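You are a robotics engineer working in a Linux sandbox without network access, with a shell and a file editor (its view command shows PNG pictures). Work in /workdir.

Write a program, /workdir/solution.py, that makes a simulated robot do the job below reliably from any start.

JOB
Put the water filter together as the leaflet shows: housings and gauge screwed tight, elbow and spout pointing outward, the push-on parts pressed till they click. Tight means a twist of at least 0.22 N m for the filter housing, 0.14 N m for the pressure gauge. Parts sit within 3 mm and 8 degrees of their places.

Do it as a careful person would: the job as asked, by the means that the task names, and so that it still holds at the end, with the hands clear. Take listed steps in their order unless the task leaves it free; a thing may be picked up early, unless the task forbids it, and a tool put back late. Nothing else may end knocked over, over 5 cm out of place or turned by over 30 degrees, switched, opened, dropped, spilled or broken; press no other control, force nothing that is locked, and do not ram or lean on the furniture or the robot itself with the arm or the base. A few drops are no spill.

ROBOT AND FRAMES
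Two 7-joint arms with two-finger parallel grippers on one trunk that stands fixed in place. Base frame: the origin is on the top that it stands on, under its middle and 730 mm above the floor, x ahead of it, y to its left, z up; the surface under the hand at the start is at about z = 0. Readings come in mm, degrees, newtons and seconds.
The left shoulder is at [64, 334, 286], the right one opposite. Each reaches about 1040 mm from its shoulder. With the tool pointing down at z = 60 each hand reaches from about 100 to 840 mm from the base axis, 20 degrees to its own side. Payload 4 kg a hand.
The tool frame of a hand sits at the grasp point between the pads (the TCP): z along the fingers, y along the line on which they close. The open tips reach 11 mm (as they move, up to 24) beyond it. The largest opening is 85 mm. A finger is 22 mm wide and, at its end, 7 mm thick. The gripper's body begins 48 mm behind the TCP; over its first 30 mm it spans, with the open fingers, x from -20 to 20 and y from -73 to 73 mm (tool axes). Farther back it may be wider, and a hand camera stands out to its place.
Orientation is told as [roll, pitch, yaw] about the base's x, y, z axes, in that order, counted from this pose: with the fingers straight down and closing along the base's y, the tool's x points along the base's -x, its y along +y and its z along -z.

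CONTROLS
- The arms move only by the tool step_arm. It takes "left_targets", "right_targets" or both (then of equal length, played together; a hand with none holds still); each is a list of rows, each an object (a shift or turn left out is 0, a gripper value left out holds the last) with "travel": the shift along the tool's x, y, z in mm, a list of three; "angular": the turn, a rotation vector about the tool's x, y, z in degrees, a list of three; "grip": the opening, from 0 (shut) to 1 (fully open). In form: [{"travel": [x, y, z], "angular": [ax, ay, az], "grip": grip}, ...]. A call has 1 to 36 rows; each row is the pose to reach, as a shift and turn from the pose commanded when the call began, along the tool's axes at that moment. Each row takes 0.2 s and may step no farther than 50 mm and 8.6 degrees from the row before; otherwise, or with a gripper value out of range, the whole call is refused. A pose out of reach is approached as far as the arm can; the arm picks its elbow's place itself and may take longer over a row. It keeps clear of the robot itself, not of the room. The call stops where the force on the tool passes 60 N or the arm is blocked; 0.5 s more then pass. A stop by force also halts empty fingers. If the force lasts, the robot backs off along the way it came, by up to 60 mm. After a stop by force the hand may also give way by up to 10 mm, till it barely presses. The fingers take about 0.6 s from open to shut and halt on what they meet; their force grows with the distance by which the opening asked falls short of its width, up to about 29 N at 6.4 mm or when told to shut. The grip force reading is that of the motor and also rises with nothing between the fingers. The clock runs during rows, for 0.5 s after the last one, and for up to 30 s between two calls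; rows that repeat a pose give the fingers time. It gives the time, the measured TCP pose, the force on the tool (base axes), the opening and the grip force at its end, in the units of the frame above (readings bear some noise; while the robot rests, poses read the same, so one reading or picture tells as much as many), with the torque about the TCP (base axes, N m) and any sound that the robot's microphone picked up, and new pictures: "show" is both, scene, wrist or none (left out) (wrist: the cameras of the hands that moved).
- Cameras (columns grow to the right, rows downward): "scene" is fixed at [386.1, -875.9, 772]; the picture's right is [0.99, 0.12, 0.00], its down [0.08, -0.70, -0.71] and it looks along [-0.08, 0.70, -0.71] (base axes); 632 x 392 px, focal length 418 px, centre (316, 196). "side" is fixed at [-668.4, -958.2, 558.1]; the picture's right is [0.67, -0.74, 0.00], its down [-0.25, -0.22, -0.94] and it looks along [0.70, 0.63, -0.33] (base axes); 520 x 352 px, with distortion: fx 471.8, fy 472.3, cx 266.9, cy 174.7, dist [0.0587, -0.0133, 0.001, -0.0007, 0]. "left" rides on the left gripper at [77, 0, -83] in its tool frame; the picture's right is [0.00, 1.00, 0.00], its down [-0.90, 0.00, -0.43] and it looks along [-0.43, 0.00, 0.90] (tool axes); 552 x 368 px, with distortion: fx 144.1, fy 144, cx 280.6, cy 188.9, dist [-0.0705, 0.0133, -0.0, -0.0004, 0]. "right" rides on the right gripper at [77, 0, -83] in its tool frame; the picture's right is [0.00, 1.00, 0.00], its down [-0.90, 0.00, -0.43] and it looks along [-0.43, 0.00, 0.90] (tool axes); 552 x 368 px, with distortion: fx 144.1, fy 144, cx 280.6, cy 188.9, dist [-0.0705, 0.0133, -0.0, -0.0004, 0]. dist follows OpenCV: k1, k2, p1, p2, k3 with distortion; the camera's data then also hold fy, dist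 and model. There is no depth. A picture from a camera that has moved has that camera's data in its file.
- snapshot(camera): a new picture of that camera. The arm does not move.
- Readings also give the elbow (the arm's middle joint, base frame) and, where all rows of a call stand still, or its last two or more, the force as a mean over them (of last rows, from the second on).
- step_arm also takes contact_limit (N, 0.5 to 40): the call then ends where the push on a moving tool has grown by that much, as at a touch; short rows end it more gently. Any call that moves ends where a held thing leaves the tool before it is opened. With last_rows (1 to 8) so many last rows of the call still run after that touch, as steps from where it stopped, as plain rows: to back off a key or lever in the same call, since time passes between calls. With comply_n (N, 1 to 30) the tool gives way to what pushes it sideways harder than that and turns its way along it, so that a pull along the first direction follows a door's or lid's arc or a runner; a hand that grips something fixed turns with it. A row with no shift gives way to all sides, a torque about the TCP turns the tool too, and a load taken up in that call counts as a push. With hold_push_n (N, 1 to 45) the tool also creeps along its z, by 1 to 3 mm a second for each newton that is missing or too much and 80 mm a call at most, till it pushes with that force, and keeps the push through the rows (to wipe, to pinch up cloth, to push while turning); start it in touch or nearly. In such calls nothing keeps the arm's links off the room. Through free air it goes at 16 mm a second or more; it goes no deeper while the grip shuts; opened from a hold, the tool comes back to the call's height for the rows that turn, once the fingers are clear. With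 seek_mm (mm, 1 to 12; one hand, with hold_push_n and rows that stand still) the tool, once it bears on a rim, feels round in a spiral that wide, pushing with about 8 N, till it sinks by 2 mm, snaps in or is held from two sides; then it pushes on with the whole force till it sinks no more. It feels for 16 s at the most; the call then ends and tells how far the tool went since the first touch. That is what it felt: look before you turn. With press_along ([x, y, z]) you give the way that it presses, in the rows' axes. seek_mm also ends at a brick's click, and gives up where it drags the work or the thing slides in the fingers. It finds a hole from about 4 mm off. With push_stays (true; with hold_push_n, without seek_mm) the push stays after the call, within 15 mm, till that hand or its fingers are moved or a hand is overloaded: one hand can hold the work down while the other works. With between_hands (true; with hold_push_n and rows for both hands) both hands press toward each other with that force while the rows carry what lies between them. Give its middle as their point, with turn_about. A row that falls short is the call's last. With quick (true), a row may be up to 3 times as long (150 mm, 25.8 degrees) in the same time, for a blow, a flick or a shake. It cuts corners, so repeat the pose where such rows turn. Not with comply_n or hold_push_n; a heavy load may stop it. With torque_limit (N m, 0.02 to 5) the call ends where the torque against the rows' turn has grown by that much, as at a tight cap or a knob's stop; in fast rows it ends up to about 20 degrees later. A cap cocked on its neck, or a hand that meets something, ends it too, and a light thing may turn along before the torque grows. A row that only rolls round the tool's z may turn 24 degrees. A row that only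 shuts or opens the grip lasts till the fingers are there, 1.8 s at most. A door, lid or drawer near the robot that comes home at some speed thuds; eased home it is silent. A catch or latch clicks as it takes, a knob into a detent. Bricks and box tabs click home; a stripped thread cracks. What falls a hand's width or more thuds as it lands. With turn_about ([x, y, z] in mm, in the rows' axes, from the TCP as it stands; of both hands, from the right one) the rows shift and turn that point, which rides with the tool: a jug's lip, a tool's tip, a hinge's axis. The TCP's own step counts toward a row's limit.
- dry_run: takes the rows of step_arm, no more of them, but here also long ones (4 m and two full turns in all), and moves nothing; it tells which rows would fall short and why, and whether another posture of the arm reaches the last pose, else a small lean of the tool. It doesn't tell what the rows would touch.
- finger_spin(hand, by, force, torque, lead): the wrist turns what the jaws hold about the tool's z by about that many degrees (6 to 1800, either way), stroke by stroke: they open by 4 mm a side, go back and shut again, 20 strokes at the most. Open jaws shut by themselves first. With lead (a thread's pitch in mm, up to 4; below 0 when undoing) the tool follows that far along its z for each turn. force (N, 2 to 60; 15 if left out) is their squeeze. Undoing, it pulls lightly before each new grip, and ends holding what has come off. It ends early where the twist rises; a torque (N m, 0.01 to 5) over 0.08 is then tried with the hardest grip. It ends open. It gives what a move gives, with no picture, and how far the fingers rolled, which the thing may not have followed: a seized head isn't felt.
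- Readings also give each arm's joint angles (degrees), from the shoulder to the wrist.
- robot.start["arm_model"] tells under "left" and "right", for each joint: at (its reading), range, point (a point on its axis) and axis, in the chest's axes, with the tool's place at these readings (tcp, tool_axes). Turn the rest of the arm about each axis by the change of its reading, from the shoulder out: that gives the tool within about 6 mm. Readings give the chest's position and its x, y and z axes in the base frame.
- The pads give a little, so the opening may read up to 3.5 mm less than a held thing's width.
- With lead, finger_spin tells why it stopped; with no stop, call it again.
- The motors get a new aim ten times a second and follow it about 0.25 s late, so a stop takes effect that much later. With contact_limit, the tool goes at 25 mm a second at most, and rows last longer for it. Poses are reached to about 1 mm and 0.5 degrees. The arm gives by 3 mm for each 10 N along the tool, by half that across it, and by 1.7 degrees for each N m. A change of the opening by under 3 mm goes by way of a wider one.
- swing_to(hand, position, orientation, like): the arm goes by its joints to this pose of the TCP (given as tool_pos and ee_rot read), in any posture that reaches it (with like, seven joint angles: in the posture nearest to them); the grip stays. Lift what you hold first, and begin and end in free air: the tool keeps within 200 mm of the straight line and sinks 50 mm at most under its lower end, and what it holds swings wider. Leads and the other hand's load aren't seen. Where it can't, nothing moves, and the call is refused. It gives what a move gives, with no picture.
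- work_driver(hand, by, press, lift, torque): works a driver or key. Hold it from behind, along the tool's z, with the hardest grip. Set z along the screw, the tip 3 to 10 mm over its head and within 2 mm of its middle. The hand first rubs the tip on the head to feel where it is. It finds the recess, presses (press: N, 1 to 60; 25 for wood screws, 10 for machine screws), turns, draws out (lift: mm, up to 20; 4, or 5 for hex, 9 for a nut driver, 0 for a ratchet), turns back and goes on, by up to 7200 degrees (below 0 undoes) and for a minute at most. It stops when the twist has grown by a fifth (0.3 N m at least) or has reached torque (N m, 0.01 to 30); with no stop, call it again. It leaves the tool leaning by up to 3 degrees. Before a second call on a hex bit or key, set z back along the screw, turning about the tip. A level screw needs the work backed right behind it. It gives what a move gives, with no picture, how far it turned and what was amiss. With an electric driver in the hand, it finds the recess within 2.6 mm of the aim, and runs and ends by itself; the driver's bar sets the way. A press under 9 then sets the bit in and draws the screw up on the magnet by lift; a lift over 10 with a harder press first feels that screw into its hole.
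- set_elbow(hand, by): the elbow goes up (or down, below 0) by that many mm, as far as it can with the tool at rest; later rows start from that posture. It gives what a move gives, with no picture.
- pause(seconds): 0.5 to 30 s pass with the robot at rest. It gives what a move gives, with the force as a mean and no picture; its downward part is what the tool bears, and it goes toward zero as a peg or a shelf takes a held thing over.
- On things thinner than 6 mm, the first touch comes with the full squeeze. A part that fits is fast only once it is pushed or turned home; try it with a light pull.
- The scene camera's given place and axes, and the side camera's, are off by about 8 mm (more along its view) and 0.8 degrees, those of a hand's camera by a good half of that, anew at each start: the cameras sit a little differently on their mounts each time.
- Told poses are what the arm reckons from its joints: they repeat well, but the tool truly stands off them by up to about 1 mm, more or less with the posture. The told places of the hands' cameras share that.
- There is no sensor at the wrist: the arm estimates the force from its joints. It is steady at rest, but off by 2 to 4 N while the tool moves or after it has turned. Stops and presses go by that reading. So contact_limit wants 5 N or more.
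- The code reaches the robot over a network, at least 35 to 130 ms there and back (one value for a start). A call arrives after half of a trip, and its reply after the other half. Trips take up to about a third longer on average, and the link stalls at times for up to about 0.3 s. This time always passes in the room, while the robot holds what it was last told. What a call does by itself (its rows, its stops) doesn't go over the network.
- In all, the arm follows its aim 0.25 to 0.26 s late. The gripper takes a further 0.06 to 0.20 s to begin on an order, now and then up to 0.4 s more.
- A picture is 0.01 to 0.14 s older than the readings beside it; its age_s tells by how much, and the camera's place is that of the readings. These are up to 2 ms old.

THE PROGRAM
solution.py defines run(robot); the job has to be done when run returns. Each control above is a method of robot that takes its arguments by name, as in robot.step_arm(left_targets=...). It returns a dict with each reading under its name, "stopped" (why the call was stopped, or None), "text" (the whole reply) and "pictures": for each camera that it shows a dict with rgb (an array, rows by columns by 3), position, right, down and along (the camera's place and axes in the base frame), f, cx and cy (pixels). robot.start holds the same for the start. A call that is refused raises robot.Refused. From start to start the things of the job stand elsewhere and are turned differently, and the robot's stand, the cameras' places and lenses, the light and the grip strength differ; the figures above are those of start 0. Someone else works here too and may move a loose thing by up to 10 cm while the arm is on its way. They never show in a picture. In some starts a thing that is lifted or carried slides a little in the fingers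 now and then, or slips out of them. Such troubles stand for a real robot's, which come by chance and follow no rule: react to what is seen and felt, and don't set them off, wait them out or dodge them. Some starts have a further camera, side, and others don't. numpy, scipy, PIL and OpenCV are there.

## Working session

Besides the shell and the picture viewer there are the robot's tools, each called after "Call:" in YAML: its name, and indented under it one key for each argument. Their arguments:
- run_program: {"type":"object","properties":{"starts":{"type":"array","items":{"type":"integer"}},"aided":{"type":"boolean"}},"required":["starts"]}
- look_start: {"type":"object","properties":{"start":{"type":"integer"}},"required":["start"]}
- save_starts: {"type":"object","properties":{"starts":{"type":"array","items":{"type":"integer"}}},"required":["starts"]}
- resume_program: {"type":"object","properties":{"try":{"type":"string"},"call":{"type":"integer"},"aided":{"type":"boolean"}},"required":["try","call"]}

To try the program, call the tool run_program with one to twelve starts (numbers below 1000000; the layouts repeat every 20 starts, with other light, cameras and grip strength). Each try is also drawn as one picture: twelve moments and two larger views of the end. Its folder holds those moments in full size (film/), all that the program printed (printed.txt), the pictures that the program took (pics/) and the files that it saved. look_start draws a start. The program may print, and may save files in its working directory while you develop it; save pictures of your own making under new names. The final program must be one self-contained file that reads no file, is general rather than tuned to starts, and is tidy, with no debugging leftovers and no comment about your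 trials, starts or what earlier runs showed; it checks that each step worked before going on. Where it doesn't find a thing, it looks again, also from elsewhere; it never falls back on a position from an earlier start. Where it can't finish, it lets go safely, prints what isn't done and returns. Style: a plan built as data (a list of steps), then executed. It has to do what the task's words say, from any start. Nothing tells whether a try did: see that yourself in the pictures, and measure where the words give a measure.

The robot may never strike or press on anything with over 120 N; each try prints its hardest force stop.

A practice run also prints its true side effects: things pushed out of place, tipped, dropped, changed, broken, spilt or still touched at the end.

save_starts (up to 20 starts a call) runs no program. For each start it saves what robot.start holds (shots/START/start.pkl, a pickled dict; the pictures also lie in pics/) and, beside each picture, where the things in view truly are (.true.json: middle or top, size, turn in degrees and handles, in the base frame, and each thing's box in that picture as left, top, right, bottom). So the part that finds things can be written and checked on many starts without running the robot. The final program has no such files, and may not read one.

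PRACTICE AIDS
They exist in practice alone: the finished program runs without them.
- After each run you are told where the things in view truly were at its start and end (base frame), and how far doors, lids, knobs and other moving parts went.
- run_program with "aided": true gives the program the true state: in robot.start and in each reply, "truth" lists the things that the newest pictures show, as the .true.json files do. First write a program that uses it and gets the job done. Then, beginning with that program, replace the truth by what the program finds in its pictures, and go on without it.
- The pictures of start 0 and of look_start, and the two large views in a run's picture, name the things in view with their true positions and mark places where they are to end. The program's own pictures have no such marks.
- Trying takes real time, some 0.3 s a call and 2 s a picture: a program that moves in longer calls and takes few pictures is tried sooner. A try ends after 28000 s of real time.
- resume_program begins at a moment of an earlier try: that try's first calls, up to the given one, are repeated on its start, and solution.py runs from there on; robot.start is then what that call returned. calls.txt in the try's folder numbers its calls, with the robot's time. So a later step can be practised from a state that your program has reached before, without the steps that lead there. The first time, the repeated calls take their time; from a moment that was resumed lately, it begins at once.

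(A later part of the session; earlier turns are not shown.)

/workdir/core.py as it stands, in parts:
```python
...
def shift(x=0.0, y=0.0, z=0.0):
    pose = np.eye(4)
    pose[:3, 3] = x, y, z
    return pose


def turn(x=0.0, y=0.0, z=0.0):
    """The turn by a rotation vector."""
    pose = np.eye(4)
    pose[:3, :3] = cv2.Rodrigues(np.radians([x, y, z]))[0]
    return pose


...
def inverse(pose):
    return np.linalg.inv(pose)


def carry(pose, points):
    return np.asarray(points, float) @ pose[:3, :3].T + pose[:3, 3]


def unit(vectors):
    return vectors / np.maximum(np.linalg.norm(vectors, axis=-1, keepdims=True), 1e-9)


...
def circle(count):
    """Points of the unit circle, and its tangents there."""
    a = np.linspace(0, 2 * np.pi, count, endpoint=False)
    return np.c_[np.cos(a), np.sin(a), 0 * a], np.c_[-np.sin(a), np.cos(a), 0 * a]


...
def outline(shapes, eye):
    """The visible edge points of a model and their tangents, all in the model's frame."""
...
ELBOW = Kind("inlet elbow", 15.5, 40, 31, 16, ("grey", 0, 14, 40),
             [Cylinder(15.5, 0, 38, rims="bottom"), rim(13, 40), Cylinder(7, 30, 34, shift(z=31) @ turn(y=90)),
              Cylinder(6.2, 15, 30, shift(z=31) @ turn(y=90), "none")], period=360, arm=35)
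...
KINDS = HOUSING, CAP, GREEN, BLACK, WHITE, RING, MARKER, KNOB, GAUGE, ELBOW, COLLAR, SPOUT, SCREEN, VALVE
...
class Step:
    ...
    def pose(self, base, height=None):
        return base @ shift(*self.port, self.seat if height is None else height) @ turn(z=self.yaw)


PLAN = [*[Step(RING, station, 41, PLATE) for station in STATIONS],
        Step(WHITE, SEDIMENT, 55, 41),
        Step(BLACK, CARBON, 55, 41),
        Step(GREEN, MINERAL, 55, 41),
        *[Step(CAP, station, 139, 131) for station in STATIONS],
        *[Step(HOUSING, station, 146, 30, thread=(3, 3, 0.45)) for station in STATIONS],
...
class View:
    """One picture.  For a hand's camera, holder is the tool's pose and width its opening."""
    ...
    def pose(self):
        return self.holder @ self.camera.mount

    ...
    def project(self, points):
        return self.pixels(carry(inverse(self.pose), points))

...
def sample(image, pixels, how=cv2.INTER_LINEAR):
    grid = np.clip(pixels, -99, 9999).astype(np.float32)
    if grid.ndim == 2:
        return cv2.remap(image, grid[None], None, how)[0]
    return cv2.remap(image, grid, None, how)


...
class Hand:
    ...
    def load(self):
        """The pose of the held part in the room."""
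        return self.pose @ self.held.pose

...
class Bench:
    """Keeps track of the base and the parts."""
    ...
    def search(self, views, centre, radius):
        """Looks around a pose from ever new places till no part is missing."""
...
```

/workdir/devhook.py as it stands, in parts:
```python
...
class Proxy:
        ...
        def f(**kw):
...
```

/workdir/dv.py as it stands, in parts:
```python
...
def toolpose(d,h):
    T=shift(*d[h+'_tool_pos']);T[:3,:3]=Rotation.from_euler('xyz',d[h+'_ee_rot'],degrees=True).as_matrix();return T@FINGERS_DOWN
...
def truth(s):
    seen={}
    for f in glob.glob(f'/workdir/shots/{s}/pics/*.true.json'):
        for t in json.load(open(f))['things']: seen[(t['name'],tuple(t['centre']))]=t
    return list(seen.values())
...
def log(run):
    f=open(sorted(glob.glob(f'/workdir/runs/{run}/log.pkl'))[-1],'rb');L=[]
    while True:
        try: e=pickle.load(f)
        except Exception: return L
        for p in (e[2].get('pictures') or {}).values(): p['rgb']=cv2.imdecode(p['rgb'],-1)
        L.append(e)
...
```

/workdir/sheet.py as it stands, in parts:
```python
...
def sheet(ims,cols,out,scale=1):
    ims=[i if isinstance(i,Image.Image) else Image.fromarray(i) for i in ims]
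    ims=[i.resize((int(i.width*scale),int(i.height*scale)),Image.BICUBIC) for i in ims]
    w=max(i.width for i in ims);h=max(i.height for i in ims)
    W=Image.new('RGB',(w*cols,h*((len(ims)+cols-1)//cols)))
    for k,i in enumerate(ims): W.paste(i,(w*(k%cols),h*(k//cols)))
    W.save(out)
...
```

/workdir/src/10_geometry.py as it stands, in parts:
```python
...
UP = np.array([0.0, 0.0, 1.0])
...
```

```bash
cd /workdir && cat build.sh devhook.py b_full.py dv.py sheet.py; cat runs/010_start41/trace.txt; head -130 runs/010_start40/trace.txt
```

```text
#!/bin/bash
# ./build.sh final | ./build.sh [state.pkl] [extra.py]
cd /workdir; cat src/*.py > core.py
if [ "$1" = final ]; then cp core.py solution.py; else (cat core.py devhook.py; echo "RESUME='${1:+/workdir/$1}'"; cat b_full.py $2) > solution.py; fi
python3 -m py_compile solution.py; python3 -m pyflakes core.py 2>/dev/null
import pickle as _pk, time as _tm
class Proxy:
    def __init__(s,robot):
        s._r=robot; s.start=robot.start; s.Refused=robot.Refused; s._f=open('log.pkl','wb'); s._t=_tm.time(); s._put('start',{},robot.start); s.last=robot.start; s.n=0
    def _put(s,name,kw,r):
        r=dict(r)
        if r.get('pictures'): r['pictures']={k:dict(p,rgb=cv2.imencode('.png',np.asarray(p['rgb']))[1]) for k,p in r['pictures'].items()}
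        _pk.dump((name,kw,r,_tm.time()-s._t),s._f); s._f.flush()
    def __getattr__(s,name):
        def f(**kw):
            s.n+=1
            try: r=getattr(s._r,name)(**kw)
            except s.Refused as e:
                print('REFUSED',name,e,kw); s._put(name,kw,dict(refused=str(e))); raise
            s._put(name,kw,r)
            if 'clock' in r: s.last=r
            if name=='swing_to':
                dq=np.array(r[kw['hand']+'_joint angles'])-kw['like']
                if r['stopped'] or abs(dq).max()>25: print('  swing',r['stopped'],dq.round())
            return r
        return f
import copy as _cp, os as _os, traceback as _tb
np.set_printoptions(suppress=True,precision=1,linewidth=200)
_T=open('trace.txt','w');_R=[None];_N=[0]
def _say(*a): print(f'[{_R[0].n}|{_R[0].last["clock"]:.0f}]',*a,file=_T,flush=True)
def _six(M): return np.r_[M[:3,3],rotation_vector(M)]
def _p(M): return np.r_[M[:3,3],heading(M)]
def _wrap(owner,name,after=None,before=None):
    f=getattr(owner,name) if owner else globals()[name]
    def g(*a,**k):
        b=before(*a,**k) if before else None
        r=f(*a,**k)
        if after: after(r,b,*a,**k)
        return r
    if owner: setattr(owner,name,g)
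    else: globals()[name]=g
_A=[];_Lk=[]
_wrap(None,'align',lambda r,b,*a,**k:_A.append(r))
_wrap(None,'likeness',lambda r,b,*a,**k:_Lk.append(r[0][0]))
_wrap(None,'choose',lambda r,b,bench,step:_say('CHOOSE',PLAN.index(step),step.kind.name,_p(r[0].pose),r[1].hand.side,'lean',r[1].lean,'tw',r[1].twist,'yaw',round(r[2]),'via',None if r[3] is None else _p(r[3])))
_wrap(Bench,'follow',lambda r,b,s,part,view:_say(' follow',r,_p(part.pose)-b,'sup %.2f like %.2f'%(_A[-1][1],_Lk[-1])),lambda s,part,view:_p(part.pose))
_wrap(Bench,'follow_base',lambda r,b,s,*a:_say(' base',r,_p(s.base)-b,'sup %.2f'%_A[-1][1]),lambda s,*a:_p(s.base))
_wrap(Bench,'find_again',None,lambda s,parts,*a:_say(' LOST',[(p.kind.name,_p(p.pose)) for p in parts],'sup %.2f like %.2f'%(_A[-1][1],_Lk[-1])))
_wrap(Bench,'search',lambda r,b,s,views,*a:_say('SEARCH',len(views),'missing',[k.name for k in s.missing()],[(p.kind.name,_p(p.pose).round().astype(int).tolist()) for p in s.loose if p not in b]),lambda s,*a:list(s.loose))
_wrap(None,'measure_load',lambda r,b,hand,*a:_say(' load',_six(inverse(b)@hand.held.pose),'sup %.2f %.2f'%(_A[-2][1],_A[-1][1]),_A[-1][0]),lambda hand,*a:hand.held.pose)
_wrap(Hand,'press',lambda r,b,s,f,**k:_say(' press',f,'seek' if k else '',b,'->',s.load()[:3,3] if s.held else s.pose[:3,3],r.get('heard') or '',(r['stopped'] or '')[30:70]),lambda s,*a,**k:s.load()[:3,3] if s.held else s.pose[:3,3])
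_wrap(None,'stroke',lambda r,b,hand,axis,angle,*a,**k:k and _say(' stroke',angle,round(r[0]),r[1],'F',_R[0].last[hand.side+'_force'],'T',_R[0].last[hand.side+'_ft_torque'][2],_R[0].last.get('heard') or ''))
_wrap(None,'check_seated',lambda r,b,*a:_say(' seated',_A[-1][0],'sup %.2f'%_A[-1][1]))
_wrap(Trouble,'__init__',None,lambda s,*a:_say('TROUBLE',*a))
class _Pk(_pk.Pickler):
    def persistent_id(s,o):
        if isinstance(o,Proxy): return ('robot',)
        if isinstance(o,Kind) and o in KINDS: return ('kind',KINDS.index(o))
        if isinstance(o,Step): return ('step',PLAN.index(o))
        if isinstance(o,type) and globals().get(o.__name__) is o and o.__name__!='Counter': return ('cls',o.__name__)
class _Up(_pk.Unpickler):
    def persistent_load(s,p): return _R[0] if p[0]=='robot' else KINDS[p[1]] if p[0]=='kind' else PLAN[p[1]] if p[0]=='step' else globals()[p[1]]
def _save(bench,step):
    _say('STEP',PLAN.index(step),step.kind.name,'real',round(_tm.time()-_R[0]._t))
    with open(f'state_{_R[0].n}.pkl','wb') as f: _Pk(f,2).dump(bench.__dict__)
_wrap(None,'carry_out',None,_save)
_run=run
def run(robot):
    global PLAN
    _R[0]=robot=Proxy(robot)
    if RESUME:
        def set_up(s):
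            s.__dict__.update(_Up(open(RESUME,'rb')).load())
            for h in s.hands: h.note(robot.start)
        Bench.set_up=set_up
    try: _run(robot)
    except Exception: print(_tb.format_exc()[-900:])
    print('real',round(_tm.time()-robot._t))
import pickle,json,glob,time,sys
from core import *
from sheet import sheet
np.set_printoptions(suppress=True,linewidth=200,precision=2)
def start(s): return pickle.load(open(f'/workdir/shots/{s}/start.pkl','rb'))
def toolpose(d,h):
    T=shift(*d[h+'_tool_pos']);T[:3,:3]=Rotation.from_euler('xyz',d[h+'_ee_rot'],degrees=True).as_matrix();return T@FINGERS_DOWN
def start_views(d):
    V={}
    for n,p in d['pictures'].items():
        if n in('left','right'): T=toolpose(d,n);V[n]=View(p,Camera(p,T),T,d[n+'_gripper_width'])
        else: V[n]=View(p,Camera(p))
    return V
def truth(s):
    seen={}
    for f in glob.glob(f'/workdir/shots/{s}/pics/*.true.json'):
        for t in json.load(open(f))['things']: seen[(t['name'],tuple(t['centre']))]=t
    return list(seen.values())
def draw(v,sh,T,k=3,crop=None,im=None,col=(255,0,255)):
    if im is None: im=cv2.resize(v.rgb,None,fx=k,fy=k,interpolation=cv2.INTER_CUBIC)
    C=inverse(v.pose)@T;P,_=outline(sh,inverse(C)[:3,3]);uv0=v.pixels(carry(C,P));uv=(uv0+.5)*k-.5
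    for p in np.clip(uv[v.shows(uv0)],-99,9999): cv2.circle(im,(int(round(p[0])),int(round(p[1]))),1 if k>1 else 0,col,-1)
    if crop:
        c=(uv.min(0)+uv.max(0))/2;im=cv2.getRectSubPix(im,(crop,crop),(float(round(c[0])),float(round(c[1]))))
    return im
def log(run):
    f=open(sorted(glob.glob(f'/workdir/runs/{run}/log.pkl'))[-1],'rb');L=[]
    while True:
        try: e=pickle.load(f)
        except Exception: return L
        for p in (e[2].get('pictures') or {}).values(): p['rgb']=cv2.imdecode(p['rgb'],-1)
        L.append(e)
def log_views(L,cams=None):
    st=L[0][2];V=start_views(st);cams=cams or {n:v.camera for n,v in V.items()};out=[];last=st
    for i,(name,kw,r,t) in enumerate(L):
        if 'clock' in r: last=r
        for n,p in (r.get('pictures') or {}).items():
            v=View(p,cams[n],toolpose(last,n),last[n+'_gripper_width']) if n in('left','right') else View(p,cams[n]);v.name=n;v.i=i;v.truth=r.get('truth');out.append(v)
    return out
def data():
    D=pickle.load(open('/workdir/tmp/data.pkl','rb'))
    for d in D.values():
        for v in d['views']: v.image=None;v.memory={}
    return D
def wake(d):
    for v in d['views']: v.image=v.rgb.astype(np.float32)@OPPONENT.T
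import sys,pickle,numpy as np
from PIL import Image
def load(f):
    if f.endswith('.pkl'): return Image.fromarray(pickle.load(open(f,'rb'))['pic']['rgb'])
    return Image.open(f).convert('RGB')
def sheet(ims,cols,out,scale=1):
    ims=[i if isinstance(i,Image.Image) else Image.fromarray(i) for i in ims]
    ims=[i.resize((int(i.width*scale),int(i.height*scale)),Image.BICUBIC) for i in ims]
    w=max(i.width for i in ims);h=max(i.height for i in ims)
    W=Image.new('RGB',(w*cols,h*((len(ims)+cols-1)//cols)))
    for k,i in enumerate(ims): W.paste(i,(w*(k%cols),h*(k//cols)))
    W.save(out)
if __name__=='__main__':
    sheet([load(f) for f in sys.argv[3:]],int(sys.argv[1]),'/workdir/tmp/s.png',float(sys.argv[2]))
[24|96] SEARCH 10 missing [] [('filter housing', [472, 69, 0, 0]), ('filter housing', [314, -207, 0, 0]), ('filter housing', [425, -391, 0, 0]), ('centering cap', [297, 363, 0, 0]), ('centering cap', [506, 168, 0, 0]), ('centering cap', [73, 443, 0, 0]), ('green cartridge', [362, 276, 0, 0]), ('black cartridge', [364, 489, 0, 0]), ('white cartridge', [399, 403, 0, 0]), ('sealing ring', [211, 286, 17, 0]), ('sealing ring', [211, 366, 17, 0]), ('sealing ring', [211, 446, 17, 0]), ('month marker', [213, -159, 0, 0]), ('valve knob', [116, 183, 0, 0]), ('pressure gauge', [517, -27, 0, 0]), ('inlet elbow', [385, -161, 0, 70]), ('spout collar', [65, -104, 0, 0]), ('spout', [287, 490, 0, 81]), ('inlet screen', [174, -208, 0, 0]), ('valve', [418, -300, 0, 81])]
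[24|96] STEP 0 sealing ring real 89
[24|96] CHOOSE 0 sealing ring [211.5 286.2  17.    0. ] right lean 0 tw 0 yaw -320 via None
[29|116]  follow True [0.4 0.3 0.  0. ] sup 0.98 like 0.94
[31|118]  follow True [-0.  -1.1  0.   0. ] sup 0.91 like 0.98
[34|120]  follow True [0.3 0.1 0.  0. ] sup 0.85 like 0.98
[38|130]  load [ 0.5 -0.3  1.4  0.   0.2 -0. ] sup 0.79 0.92 [ 0.5  0.3 -1.4  0.  -0.2  0. ]
[38|130]  base True [ 0.4 -0.1 -0.   0.2] sup 0.82
[40|131]  load [ 0.  -0.1  0.  -0.   0.   0. ] sup 0.94 0.94 [ 0.2  0.1 -0.3  0.   0.2  0. ]
[40|131]  base True [0.6 0.4 0.  0.1] sup 0.73
[43|135]  press 7  [206.5 -16.3  41. ] -> [206.7 -17.   29.7]  
[44|137]  press 3  [206.7 -17.   29.7] -> [206.6 -17.   29.8]  
[47|139]  seated [-0.8 -0.   0.   0.   0.   0. ] sup 0.94
[47|139] STEP 1 sealing ring real 137
[47|139] CHOOSE 1 sealing ring [211.5 366.1  17.    0. ] right lean -15 tw 0 yaw -220 via None
[50|147]  follow True [ 0.2 -0.   0.   0. ] sup 0.98 like 0.92
[52|149]  follow True [0.7 0.2 0.  0. ] sup 0.90 like 0.93
[55|152]  follow True [ 0.2 -0.1  0.   0. ] sup 0.84 like 0.97
[59|160]  load [ 1.  -0.5  2.4  0.  -0.5 -0. ] sup 0.73 0.96 [ 0.9  0.5 -2.4  0.   0.5  0. ]
[59|160]  base True [-0.5 -0.7 -0.  -0.3] sup 0.82
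[61|162]  load [ 0.  -0.1  0.  -0.   0.   0. ] sup 0.95 0.95 [ 0.   0.1 -0.1  0.   0.   0. ]
[61|162]  base True [ 0.2 -0.1 -0.   0.1] sup 0.81
[64|166]  press 7  [211.9  67.3  33.7] -> [211.9  67.7  33.6]  
[65|174]  press 8 seek [211.9  67.7  33.6] -> [213.   68.   33.5]   it sank and bears again, or is held fro
[67|177]  press 7  [213.1  67.9  33.3] -> [213.1  67.9  33.2]  
[68|183]  press 8 seek [213.1  67.9  33.2] -> [211.8  67.9  33.3]   it sank and bears again, or is held fro
[70|186]  press 7  [211.8  67.9  33.2] -> [211.8  67.9  33.1]  
[71|203]  press 8 seek [211.8  67.9  33.1] -> [212.6  68.5  33.3]  
[71|203] TROUBLE the sealing ring does not go on
[28|105] SEARCH 11 missing [] [('filter housing', [554, -408, 0, 0]), ('filter housing', [507, -292, 0, 0]), ('filter housing', [130, -529, 0, 0]), ('centering cap', [289, 63, 0, 0]), ('centering cap', [295, 266, 0, 0]), ('centering cap', [125, 163, 0, 0]), ('green cartridge', [361, 72, 0, 0]), ('black cartridge', [386, 141, 0, 0]), ('white cartridge', [369, 323, 0, 0]), ('sealing ring', [208, 75, 17, 0]), ('sealing ring', [209, 156, 17, 0]), ('sealing ring', [210, 236, 17, 0]), ('month marker', [279, -525, 0, 0]), ('valve knob', [155, -52, 0, 0]), ('pressure gauge', [433, -406, 0, 0]), ('inlet elbow', [174, -391, 0, -22]), ('spout collar', [351, -431, 0, 0]), ('spout', [83, 37, 0, 136]), ('inlet screen', [434, -252, 0, 0]), ('valve', [411, -179, 0, 55])]
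[28|105] STEP 0 sealing ring real 105
[28|105] CHOOSE 0 sealing ring [208.3  75.5  17.    0. ] left lean 0 tw 0 yaw -40 via None
[36|135]  follow True [ 0.1 -0.4  0.   0. ] sup 0.96 like 0.95
[38|137]  follow True [-0.5 -0.3  0.   0. ] sup 0.90 like 0.96
[41|140]  follow True [0.  0.1 0.  0. ] sup 0.84 like 0.98
[45|145]  load [ 1.   0.2  2.  -0.  -0.1  0. ] sup 0.63 0.83 [ 1.  -0.2 -2.   0.   0.1  0. ]
[45|145]  base True [ 0.1 -0.7 -0.  -0.3] sup 0.64
[47|147]  load [ 0.1 -0.   0.   0.   0.  -0. ] sup 0.81 0.82 [ 0.3  0.  -0.4  0.   0.1  0. ]
[47|147]  base True [-1.7 -0.3  0.   0.3] sup 0.53
[50|151]  press 7  [312.9 -45.7  41.3] -> [313.1 -45.2  35.9]  
[51|169]  press 8 seek [313.1 -45.2  35.9] -> [313.5 -44.7  29.6]  
[52|171]  press 3  [313.5 -44.7  29.6] -> [313.4 -44.8  29.7]  
[55|173]  seated [-1.2  0.9  0.   0.   0.   0. ] sup 0.82
[55|173] STEP 1 sealing ring real 181
[55|173] CHOOSE 1 sealing ring [209.3 155.6  17.    0. ] right lean 0 tw 0 yaw -330 via None
[63|194]  follow True [-0.4 -0.   0.   0. ] sup 0.98 like 0.93
[65|196]  follow True [-0.1 -0.2  0.   0. ] sup 0.90 like 0.95
[68|199]  follow True [-0.1 -0.4  0.   0. ] sup 0.85 like 1.00
[72|206]  load [-0.3 -0.2  0.  -0.   0.   0. ] sup 0.82 0.90 [ 0.7  0.1 -1.4  0.   0.3  0. ]
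[72|206]  base True [ 1.9  0.8 -0.  -0.1] sup 0.76
[74|207]  load [ 0.1 -0.1  0.  -0.   0.   0. ] sup 0.83 0.91 [ 1.  -0.1 -1.5  0.   0.4  0. ]
[74|207]  base True [-0.6 -0.2  0.   0.1] sup 0.67
[77|212]  press 7  [ 313.1 -129.9   28.7] -> [ 313.4 -129.7   28.6]  
[78|214]  press 3  [ 313.4 -129.7   28.6] -> [ 313.4 -129.6   28.6]  
[81|216]  seated [-0.2  0.1  0.   0.   0.   0. ] sup 0.86
[81|216] STEP 2 sealing ring real 226
[81|216] CHOOSE 2 sealing ring [210.1 235.9  17.    0. ] right lean 0 tw 0 yaw -340 via None
[84|224]  follow True [-0.4 -0.5  0.   0. ] sup 0.99 like 0.94
[86|226]  follow True [-0.6  0.6  0.   0. ] sup 0.82 like 1.00
[89|228]  follow True [ 0.4 -1.   0.   0. ] sup 0.84 like 1.00
[94|238]  load [-0.6  0.1  0.   0.  -0.   0. ] sup 0.58 0.60 [-0.  -0.2 -1.2  0.   1.1  0. ]
[94|238]  base True [ 0.2 -0.  -0.   0.1] sup 0.73
[96|239]  load [-0.1 -0.1 -0.   0.  -0.  -0. ] sup 0.62 0.65 [ 1.2  0.2 -2.3  0.   1.4  0. ]
[96|239]  base True [-0.4 -0.2  0.  -0.1] sup 0.63
[99|245]  press 7  [ 312.3 -215.1   28.1] -> [ 312.4 -215.1   28. ]  
[100|246]  press 3  [ 312.4 -215.1   28. ] -> [ 312.4 -215.1   28. ]  
[103|249]  seated [-0.1 -0.3  0.   0.   0.   0. ] sup 0.86
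[103|249] STEP 3 white cartridge real 262
[103|249] CHOOSE 3 white cartridge [369.2 322.9   0.    0. ] left lean 0 tw 0 yaw 0 via None
[109|262]  follow True [ 0.2 -0.4  0.   0. ] sup 0.76 like 0.84
[111|264]  follow True [ 0.2 -0.4  0.   0. ] sup 0.71 like 0.85
[114|267]  follow True [-0.8  0.4  0.   0. ] sup 0.66 like 0.78
[119|275]  load [ 0.8  0.4 -0.  -0.   0.  -0. ] sup 0.61 0.59 [-1.  -0.6  1.2  0.   1.2  0. ]
[119|275]  base True [ 1.1 -0.4 -0.  -0.2] sup 0.71
[121|277]  load [-0.1  0.  -0.  -0.   0.   0. ] sup 0.65 0.65 [-2.5 -0.3  2.2  0.   1.2  0. ]
[121|277]  base True [-0.4 -0.5  0.  -0. ] sup 0.63
[124|282]  press 7  [313.3 -45.5  41.3] -> [313.4 -45.5  41.3]  
[125|284]  press 3  [313.4 -45.5  41.3] -> [313.5 -45.7  41.3]  
[128|286]  seated [-0.9 -0.3  0.   0.   0.   0. ] sup 0.67
[128|286] STEP 4 black cartridge real 300
[128|286] CHOOSE 4 black cartridge [385.8 140.6   0.    0. ] right lean 0 tw 0 yaw -300 via None
[136|306]  follow True [-1.5  0.2  0.   0. ] sup 0.63 like 1.00
[138|308]  follow True [ 0.7 -0.7  0.   0. ] sup 0.69 like 1.00
[141|311]  follow True [0.3 0.1 0.  0. ] sup 0.63 like 0.91
[145|318]  load [ 0.  -0.6 -0.   0.   0.  -0. ] sup 0.72 0.72 [ 3.1  0.2 -2.1  0.  -7.4  0. ]
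[145|318]  base True [ 0.3  1.7 -0.   0.3] sup 0.78
[147|319]  load [-0.1  0.  -0.   0.   0.   0. ] sup 0.62 0.64 [-2.2 -0.1  2.   0.   1.1  0. ]
[147|319]  base True [ 0.2 -0.5 -0.   0.1] sup 0.65
[150|324]  press 7  [ 315.6 -128.7   54.5] -> [ 314.7 -129.1   41.5]  
[151|326]  press 3  [ 314.7 -129.1   41.5] -> [ 314.7 -128.9   41.1]  
[154|328]  seated [-0.1 -0.7  0.   0.   0.   0. ] sup 0.64
[154|328] STEP 5 green cartridge real 336
[154|328] CHOOSE 5 green cartridge [361.1  72.1   0.    0. ] left lean 0 tw 0 yaw -40 via None
[162|346]  follow True [ 0.7 -0.2  0.   0. ] sup 0.69 like 1.00
[164|348]  follow True [-0.7  0.4  0.   0. ] sup 0.65 like 1.00
[167|351]  follow True [-0.3  0.2  0.   0. ] sup 0.57 like 1.00
[171|357]  load [ 0.2  0.4 -0.  -0.   0.  -0. ] sup 0.60 0.61 [-2.3 -0.5  1.8  0.   1.5  0. ]
[171|357]  base True [ 0.9 -0.7 -0.  -0.6] sup 0.69
[173|359]  load [-0.1 -0.  -0.  -0.   0.   0. ] sup 0.56 0.57 [-0.2 -0.   0.3  0.  -0.1  0. ]
[173|359]  base True [-0.1 -0.2  0.  -0.5] sup 0.66
[176|364]  press 7  [ 314.3 -216.    41.4] -> [ 314.2 -216.    41.4]  
[177|366]  press 3  [ 314.2 -216.    41.4] -> [ 314.2 -215.9   42. ]  
[180|368]  seated [-0.9  0.4  0.   0.   0.   0. ] sup 0.57
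[180|368] STEP 6 centering cap real 373
[180|368] CHOOSE 6 centering cap [294.5 266.1   0.    0. ] right lean 0 tw 0 yaw -290 via None
[188|392]  follow True [-0.1 -0.   0.   0. ] sup 0.86 like 1.00
[190|394]  follow True [ 0. -0.  0.  0.] sup 0.68 like 1.00
[193|396]  follow True [-0.2  0.   0.   0. ] sup 0.65 like 1.00
[197|403]  load [ 0.5 -0.   0.  -0.   0.  -0. ] sup 0.65 0.69 [-0.2  0.   1.   0.  -2.1  0. ]
[197|403]  base True [-0.9  2.1  0.   1.2] sup 0.68
[199|404]  load [-3.2  0.  -2.5  0.  -1.6 -0. ] sup 0.61 0.77 [-3.6 -0.   2.5  0.   1.6  0. ]
[199|404]  base True [ 0.  -0.3 -0.   0. ] sup 0.67
[201|406]  load [ 0.  0. -0.  0. -0. -0.] sup 0.78 0.78 [-0.5 -0.   0.9  0.  -0.9  0. ]
[201|406]  base True [ 0.2  0.4 -0.   0.2] sup 0.66
[204|410]  press 7  [314.1 -42.6 136.6] -> [314.2 -42.5 136.6]  
[205|427]  press 8 seek [314.2 -42.5 136.6] -> [309.8 -40.3 136.7]  
[207|430]  press 7  [311.4 -38.8 133. ] -> [312.9 -38.  132.2]  
[208|432]  press 3  [312.9 -38.  132.2] -> [312.5 -38.1 132.3]  
[211|435]  seated [ 1.3 -0.8  0.   0.   0.   0. ] sup 0.72
[211|435] STEP 7 centering cap real 443
[211|435] CHOOSE 7 centering cap [125.4 163.    0.    0. ] right lean 0 tw 0 yaw -320 via None
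[213|444]  follow True [-1.  -0.1  0.   0. ] sup 0.87 like 1.00
[215|446]  follow True [0.3 0.7 0.  0. ] sup 0.71 like 1.00
[218|448]  follow True [ 0.2 -0.4  0.   0. ] sup 0.66 like 1.00
[222|455]  load [-2.8  0.1 -2.4  0.  -1.7  0. ] sup 0.59 0.85 [-3.1 -0.2  2.4  0.   1.7  0. ]
[222|455]  base True [-0.3 -0.8  0.  -0.4] sup 0.69
[224|456]  load [ 0.  -0.1  0.  -0.   0.   0. ] sup 0.81 0.81 [ 0.2  0.1 -0.3  0.   0.1  0. ]
[224|456]  base True [-0.1 -0.1  0.  -0.4] sup 0.66
[227|460]  press 7  [ 313.9 -129.2  136.6] -> [ 314.2 -128.6  136.1]  
[228|467]  press 8 seek [ 314.2 -128.6  136.1] -> [ 313.  -130.7  130.2]   it sank and bears again, or is held fro
[229|469]  press 3  [ 313.  -130.7  130.2] -> [ 313.9 -130.3  129.9]  
[232|472]  seated [0.5 0.1 0.  0.  0.  0. ] sup 0.73
[232|472] STEP 8 centering cap real 486
[232|472] CHOOSE 8 centering cap [289.1  63.1   0.    0. ] right lean 0 tw 0 yaw -240 via None
[235|480]  follow True [ 0.2 -0.2  0.   0. ] sup 0.85 like 1.00
[237|482]  follow True [-0.3  0.7  0.   0. ] sup 0.68 like 1.00
[240|485]  follow True [ 0.2 -0.4  0.   0. ] sup 0.64 like 1.00
[244|492]  load [-0.7 -0.1 -0.6 -0.  -3.3  0. ] sup 0.54 0.84 [-1.5  0.1  0.6  0.   3.3  0. ]
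[244|492]  base True [-0.1  0.1  0.   0.7] sup 0.69
[246|493]  load [-0. -0. -0. -0. -0.  0.] sup 0.85 0.84 [ 0.   0.  -0.   0.   0.1  0. ]
[246|493]  base True [-0.5 -0.3  0.  -0.2] sup 0.67
[249|498]  press 7  [ 314.1 -214.   131. ] -> [ 313.9 -213.9  130.6]  
[250|500]  press 3  [ 313.9 -213.9  130.6] -> [ 314.3 -213.8  130.7]  
[253|502]  seated [ 0.4 -0.   0.   0.   0.   0. ] sup 0.74
[253|502] STEP 9 filter housing real 519
[253|502] CHOOSE 9 filter housing [ 129.5 -528.8    0.     0. ] right lean 0 tw 0 yaw -70 via None
[258|515]  follow True [-0.2 -0.8  0.   0. ] sup 0.77 like 1.00
[260|516]  follow True [-0.2 -0.9  0.   0. ] sup 0.61 like 0.54
[263|519]  follow True [-0.1 -0.5  0.   0. ] sup 0.57 like 0.15
[269|531]  load [-1.2 -0.1 -0.  -0.   0.1  0. ] sup 0.52 0.61 [-5.6  0.3  3.   0.   1.7  0. ]
[269|531]  base True [-1.   0.1  0.  -0.1] sup 0.72
[271|532]  load [ 0.1 -0.1 -0.  -0.   0.  -0. ] sup 0.50 0.60 [-6.4  0.1  4.6  0.   0.3  0. ]
[271|532]  base True [ 0.7 -0.5 -0.   0.1] sup 0.74
[274|543]  press 7  [313.3 -43.9  38.8] -> [313.4 -43.9  38.8]  
[275|549]  press 8 seek [313.4 -43.9  38.8] -> [313.7 -43.2  38.6]   it sank and bears again, or is held fro
[276|554]  stroke 240 240 False F [0.8, -4.7, -2.5] T 0.05 
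[281|567]  stroke 240 240 False F [1.5, -3.8, -0.1] T 0.27 
[286|581]  stroke 240 240 False F [0.3, -3.3, -1.9] T 0.18 
[291|594]  stroke 240 240 False F [0.7, -2.9, 0.2] T 0.1 
```

```bash
cd /workdir && sed -n 130,200p runs/010_start40/trace.txt | head -62; cat > t10.py <<'E'
from dv import *
L=log('010_start40')
for i in list(range(452,461))+list(range(649,657))+list(range(677,686)):
    n,kw,r,t=L[i]
    h='left' if 'left_targets' in kw or kw.get('hand')=='left' else 'right'
    print(i,n,{k:v for k,v in kw.items() if 'targets' not in k and k!='press_along'},r.get(h+'_tool_pos'),r.get(h+'_force'),r.get(h+'_gripper_width'),r.get('heard'),r.get('stopped'))
E
python3 t10.py
```

```text
[291|594]  stroke 240 240 False F [0.7, -2.9, 0.2] T 0.1 
[296|605]  stroke 240 129 True F [-2.6, -2.1, -1.9] T -0.15 
[301|613]  stroke 240 3 True F [-0.6, -0.7, -0.6] T -0.8 
[304|616]  seated [0. 1. 0. 0. 0. 0.] sup 0.41
[304|616] STEP 10 filter housing real 672
[304|616] CHOOSE 10 filter housing [ 553.6 -407.9    0.     0. ] right lean 0 tw 0 yaw -10 via None
[307|627]  follow True [ 1.7 -0.   0.   0. ] sup 0.73 like 0.99
[309|629]  follow True [0.5 0.1 0.  0. ] sup 0.59 like 0.86
[312|632]  follow True [-0.6 -0.2  0.   0. ] sup 0.50 like 0.84
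[317|642]  load [-0.9  0.  -0.  -0.   0.   0. ] sup 0.52 0.58 [-5.2  0.2  2.8  0.   1.7  0. ]
[317|642]  base True [-0.1  0.6  0.   0.1] sup 0.72
[319|644]  load [-0.1 -0.1 -0.  -0.   0.  -0. ] sup 0.54 0.57 [-4.4  0.1  2.7  0.   1.8  0. ]
[319|644]  base True [-0.  -0.3  0.   0.1] sup 0.78
[322|655]  press 7  [ 313.3 -128.6   38.9] -> [ 313.4 -128.6   38.9]  
[323|660]  press 8 seek [ 313.4 -128.6   38.9] -> [ 313.5 -128.    38.7]   it sank and bears again, or is held fro
[324|666]  stroke 240 240 False F [5.2, -6.8, -2.2] T 0.18 
[329|679]  stroke 240 240 False F [5.8, -6.7, 2.0] T -0.04 
[334|691]  stroke 240 240 False F [2.7, -4.6, -0.7] T 0.09 
[339|705]  stroke 240 240 False F [5.9, -7.0, -2.1] T 0.0 
[344|716]  stroke 240 123 True F [-3.4, -1.3, -2.0] T -0.35 
[349|724]  stroke 240 3 True F [0.7, -1.5, -1.2] T -0.5 
[352|727]  seated [-0.9 -0.4  0.   0.   0.   0. ] sup 0.61
[352|727] STEP 11 filter housing real 855
[352|727] CHOOSE 11 filter housing [ 506.9 -292.2    0.     0. ] right lean 0 tw 0 yaw 0 via None
[354|736]  follow True [ 0.8 -0.6  0.   0. ] sup 0.76 like 0.95
[356|737]  follow True [0.7 0.1 0.  0. ] sup 0.59 like 0.94
[359|740]  follow True [-0.4 -0.   0.   0. ] sup 0.51 like 0.63
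[363|751]  load [-0.8  0.4 -0.   0.   0.1  0. ] sup 0.59 0.61 [-4.9 -0.3  2.7  0.   1.7  0. ]
[363|751]  base True [ 0.   0.2 -0.  -0. ] sup 0.77
[365|752]  load [-0.1  0.  -0.   0.   0.   0. ] sup 0.58 0.62 [-4.3  0.   2.7  0.   1.8  0. ]
[365|752]  base True [-0.  0.  0. -0.] sup 0.76
[368|763]  press 7  [ 314.  -213.8   38.7] -> [ 314.  -213.8   38.7]  
[369|770]  press 8 seek [ 314.  -213.8   38.7] -> [ 314.6 -214.6   38.6]   it sank and bears again, or is held fro
[370|776]  stroke 240 240 False F [3.3, -7.3, -2.8] T 0.02 
[375|788]  stroke 240 240 False F [3.6, -4.7, -1.5] T 0.28 
[380|800]  stroke 240 240 False F [2.3, -2.6, 1.0] T 0.07 
[385|813]  stroke 240 241 False F [-0.3, -7.7, 0.0] T 0.01 
[390|823]  stroke 240 128 True F [-3.4, -0.4, -1.6] T -0.17 
[395|831]  stroke 240 6 True F [5.9, -0.8, 1.1] T -0.26 
[398|834]  seated [-0.7  0.1  0.   0.   0.   0. ] sup 0.56
[398|834] STEP 12 spout collar real 1021
[398|834] CHOOSE 12 spout collar [ 351.3 -431.5    0.     0. ] right lean 0 tw 0 yaw -20 via [450. -90.   0.   0.]
[400|857]  follow True [0.7 0.2 0.  0. ] sup 0.83 like 0.98
[402|859]  follow True [-1.1  0.6  0.   0. ] sup 0.74 like 1.00
[405|862]  follow True [-0.  -0.3  0.   0. ] sup 0.70 like 1.00
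[410|868]  load [-0.5 -0.  -0.   0.  -0.   0. ] sup 0.59 0.65 [-1.7  0.1  1.4  0.   0.5  0. ]
[414|875] CHOOSE 12 spout collar [450. -90.   0.  30.] left lean 8 tw 0 yaw -50 via None
[421|892]  follow True [ 0.8 -0.6  0.   0. ] sup 0.71 like 1.00
[423|894]  follow True [-1.1 -0.5  0.   0. ] sup 0.56 like 1.00
[426|896]  follow True [0.4 1.2 0.  0. ] sup 0.52 like 1.00
[430|904]  load [-0.8  0.1  0.   0.  -0.  -0. ] sup 0.50 0.56 [-2.7 -0.1  1.8  0.  -0.2  0. ]
[430|904]  base True [ 1.3 -0.7 -0.  -0.3] sup 0.66
[432|906]  load [-0.1  0.  -0.   0.  -0.  -0. ] sup 0.46 0.49 [-1.6 -0.   1.8  0.  -0.3  0. ]
[432|906]  base True [ 1.  -0.2 -0.  -0.3] sup 0.65
[435|910]  press 7  [ 238.  -246.1   31.4] -> [ 239.  -244.5   25.6]  
[436|912]  press 3  [ 239.  -244.5   25.6] -> [ 238.6 -244.8   25.6]  
[439|915]  seated [-0.3  0.   0.   0.   0.   0. ] sup 0.62
[439|915] STEP 13 valve real 1114
[439|915] CHOOSE 13 valve [ 410.6 -179.1    0.    55. ] left lean 8 tw 0 yaw -35 via None
[442|920]  follow True [ 1.   0.2  0.  -1.1] sup 0.53 like 1.00
[444|922]  follow True [-0.5 -0.1  0.  -2.3] sup 0.53 like 0.88
[447|925]  follow True [-0.4  0.5  0.  -0.9] sup 0.54 like 0.74
452 step_arm {} [235.6, -188.0, 86.7] [-0.7, -0.8, -9.0] 15.9 None None
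453 snapshot {'camera': 'left'} None None None None None
454 step_arm {} [236.5, -186.7, 77.2] [-1.3, 0.3, -7.7] 15.9 None None
455 step_arm {'contact_limit': 6} [236.5, -187.8, 65.4] [-1.4, -2.7, 1.0] 15.9 snap None
456 step_arm {'hold_push_n': 7} [236.3, -187.9, 65.2] [-1.9, 0.2, 6.1] 15.9 None None
457 step_arm {'hold_push_n': 12} [236.3, -188.0, 65.2] [-2.5, 2.6, 11.6] 15.9 None None
458 step_arm {'hold_push_n': 3} [236.4, -187.9, 65.2] [-1.4, -1.0, 3.0] 15.9 None None
459 step_arm {} [236.4, -187.9, 65.0] [1.0, 0.2, -1.8] 24.0 None None
460 step_arm {} [236.9, -186.8, 107.2] [0.6, -1.6, -1.7] 24.0 None None
649 snapshot {'camera': 'right'} None None None None None
650 step_arm {} [234.5, -125.8, 66.8] [2.2, 0.8, 1.2] 33.9 None None
651 step_arm {'contact_limit': 6} [234.9, -126.9, 54.4] [0.7, 0.1, 0.0] 33.9 snap stopped in row 5 (right hand): the force on the tool changed by as much as was asked; the commanded pose now lies on the row's line, as far along as the tool got
652 step_arm {'hold_push_n': 7} [234.9, -126.9, 54.4] [0.0, -2.2, 8.9] 33.9 None None
653 step_arm {'hold_push_n': 12} [234.9, -126.8, 54.3] [0.0, -2.8, 11.9] 33.9 None None
654 step_arm {'hold_push_n': 3} [234.9, -126.8, 54.3] [0.7, -1.6, 2.9] 33.9 None None
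655 step_arm {} [234.9, -126.9, 54.2] [-0.9, 1.5, -0.8] 42.3 None None
656 step_arm {} [234.4, -126.4, 89.0] [-0.5, -0.8, -2.1] 42.9 None None
677 snapshot {'camera': 'left'} None None None None None
678 step_arm {} [237.0, -187.7, 95.7] [0.9, 0.7, 1.0] 28.8 None None
679 step_arm {'contact_limit': 6} [237.0, -187.6, 86.5] [-0.1, 1.1, -1.2] 28.8 pop stopped in row 6 (left hand): the force on the tool changed by as much as was asked; the commanded pose now lies on the row's line, as far along as the tool got
680 step_arm {'hold_push_n': 7} [236.7, -187.9, 76.5] [-1.7, 3.2, 6.6] 28.8 snap None
681 step_arm {'hold_push_n': 12} [236.8, -188.0, 76.5] [-2.0, 4.9, 11.0] 28.8 None None
682 step_arm {'hold_push_n': 20} [237.7, -188.4, 70.0] [-0.9, 5.5, 15.5] 28.8 None None
683 step_arm {'hold_push_n': 3} [237.5, -188.2, 70.0] [1.3, 0.6, 2.6] 28.8 None None
684 step_arm {} [237.5, -187.9, 68.3] [0.4, 0.1, -1.6] 36.9 None None
685 step_arm {} [236.7, -188.0, 106.3] [-0.5, 1.5, 0.6] 37.2 None None
```

View /workdir/runs/010_start40/film.png

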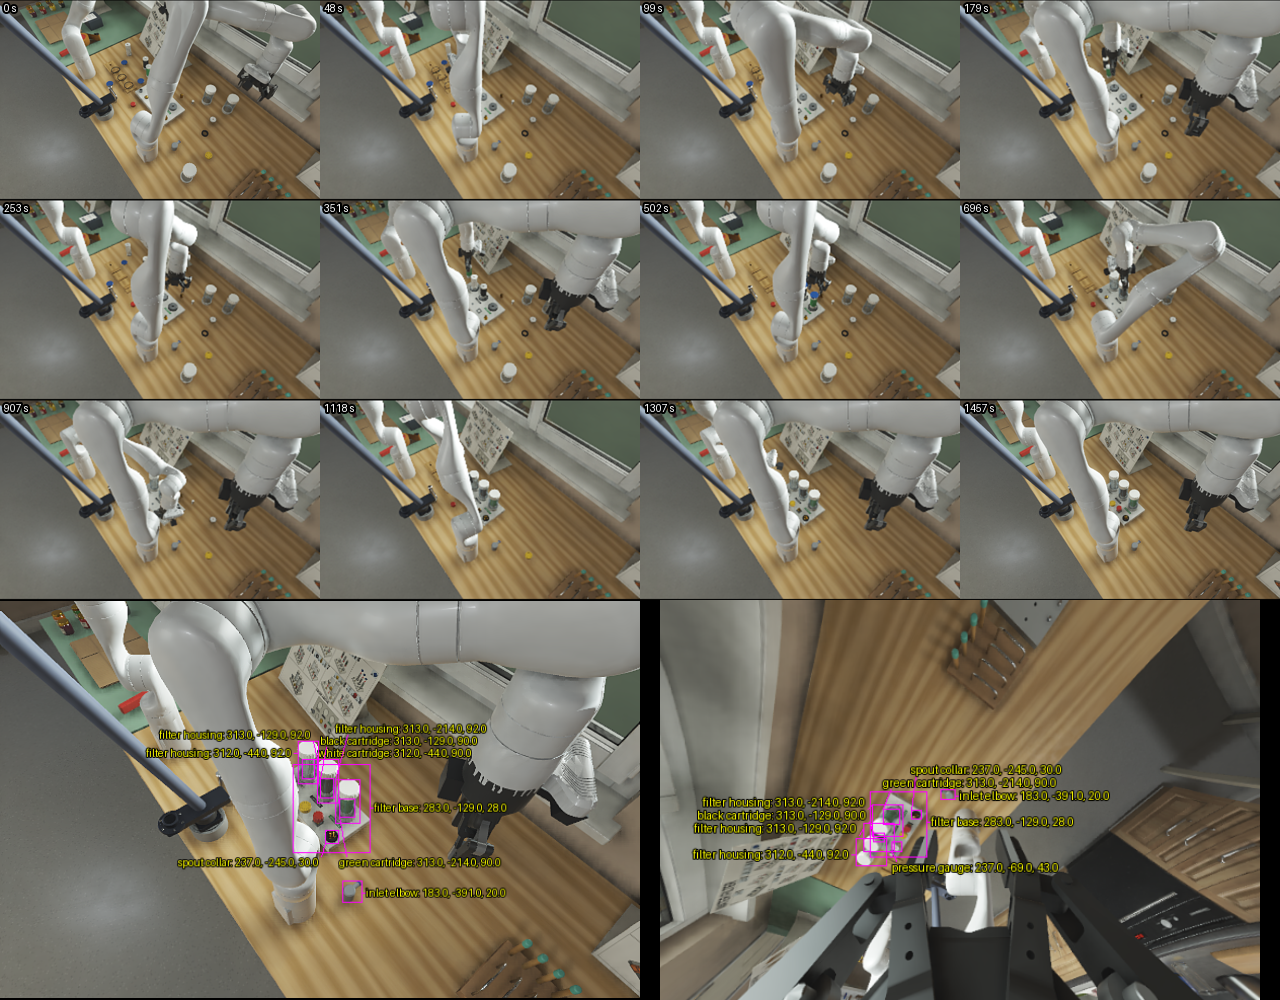

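```bash
cd /workdir && cat >> dv.py <<'E'
import core as _core, re
class _Up(pickle.Unpickler):
    def persistent_load(s,p): return None if p[0]=='robot' else KINDS[p[1]] if p[0]=='kind' else PLAN[p[1]] if p[0]=='step' else getattr(_core,p[1])
def state(run,n=None):
    fs=sorted(glob.glob(f'/workdir/runs/{run}/state_*.pkl'),key=lambda f:int(f.split('_')[-1][:-4]))
    if n is not None: fs=[f for f in fs if int(f.split('_')[-1][:-4])<=n][-1:]
    b=Bench.__new__(Bench);b.__dict__.update(_Up(open(fs[0],'rb')).load());return b
def view_at(L,i,b):
    j=i
    while 'clock' not in L[j][2] or 'left_tool_pos' not in L[j][2]: j-=1
    last=L[j][2];n=L[i][1]['camera'];h=[h for h in b.hands if h.side==n][0]
    v=View(L[i][2]['pictures'][n],h.camera,toolpose(last,n),last[n+'_gripper_width']);v.name=n;v.i=i;return v
def trace(run):
    return [(int(m[1]),m[2]) for m in (re.match(r'\[(\d+)\|\d+\] +(.*)',l) for l in open(f'/workdir/runs/{run}/trace.txt')) if m]
def rect(v,centre,size=60,px=400,up=(0,0,1)):
    """undistorted view aimed at centre; returns image, projector"""
    e=v.pose[:3,3];z=unit(centre-e);x=unit(np.cross(v.pose[:3,1],z));y=np.cross(z,x);d=np.linalg.norm(centre-e)
    g=(np.arange(px)-px/2)*size/px
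    P=centre+g[None,:,None]*x+g[:,None,None]*y
    im=sample(v.rgb,v.project(P),cv2.INTER_CUBIC)
    def pr(Q):
        r=Q-e;return np.c_[r@x,r@y]/(r@z)[:,None]*d*px/size+px/2
    return im,pr
def over(v,shapes,T,centre,size=70,px=400,col=(255,0,255),gamma=1,both=False):
    im,pr=rect(v,centre,size,px)
    if gamma!=1: im=(255*(im/255.)**gamma).astype(np.uint8)
    im0=im.copy()
    P,_=outline(shapes,carry(inverse(T),v.pose[:3,3]))
    for p in pr(carry(T,P)): cv2.circle(im,(int(round(p[0])),int(round(p[1]))),1,col,-1)
    return (im0,im) if both else im
E
cat > t11.py <<'E'
from dv import *
run='010_start40';L=log(run);b=state(run,700)
T=shift(173.5,-391)@turn(z=0)
ims=[]
for i in (692,694,696,703):
    v=view_at(L,i,b);ims+=over(v,ELBOW.shapes,T,T[:3,3]+(5,0,22),90,320,both=True)
sheet(ims[::2]+ims[1::2],4,'tmp/s.png')
print([t for t in truth(0) if 'elbow' in t['name']])
E
python3 t11.py
```

```text
[{'name': 'inlet elbow', 'centre': [183.0, -391.0, 20.0], 'size': [50.0, 31.0, 40.0], 'yaw': -178.0, 'tilt': 0, 'foot_top_z': [0.0, 40.0], 'box': [35, 31, 95, 77]}]
```

View /workdir/tmp/s.png

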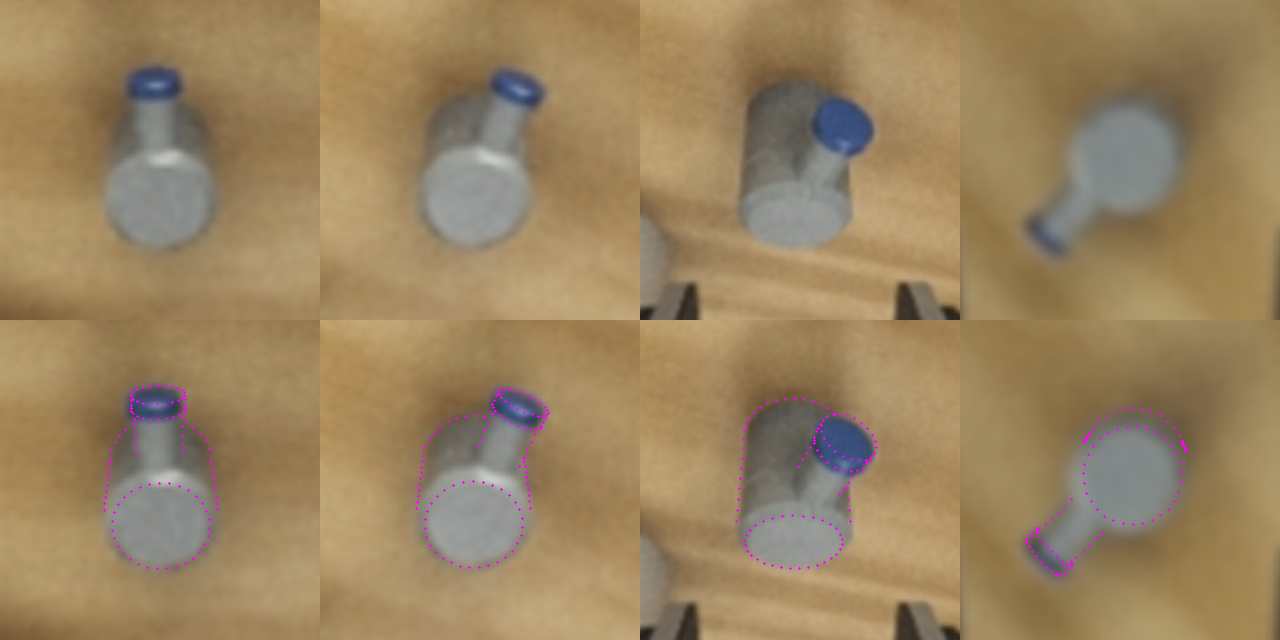

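```bash
cd /workdir && cat > t12.py <<'E'
from dv import *
run='010_start40';L=log(run);b=state(run,700);tr=trace(run)
ims=[];ims2=[]
# last follow (at grasp height, standing on table)
kind=None;F=[]
for n,t in tr:
    if t.startswith('CHOOSE'):
        k=PLAN[int(t.split()[1])].kind;p=np.array(re.search(r'\[(.*?)\]',t)[1].split(),float);F.append([k,p,[]])
    if t.startswith('follow'):
        F[-1][1]=F[-1][1]+np.array(re.search(r'\[(.*?)\]',t)[1].split(),float);F[-1][2].append(n)
seen=set()
for k,p,ns in F:
    if k in seen or len(ns)<3: continue
    seen.add(k)
    T=shift(*p[:3])@turn(z=p[3]);v=view_at(L,ns[-1],b)
    a,c=over(v,k.shapes,T,T[:3,3]+max(k.height-15,k.height/2)*UP,max(60,3*k.radius),300,both=True,gamma=.7);ims+=[a,c]
sheet(ims,6,'tmp/s.png')
E
python3 t12.py
```

```text
(no output)
```

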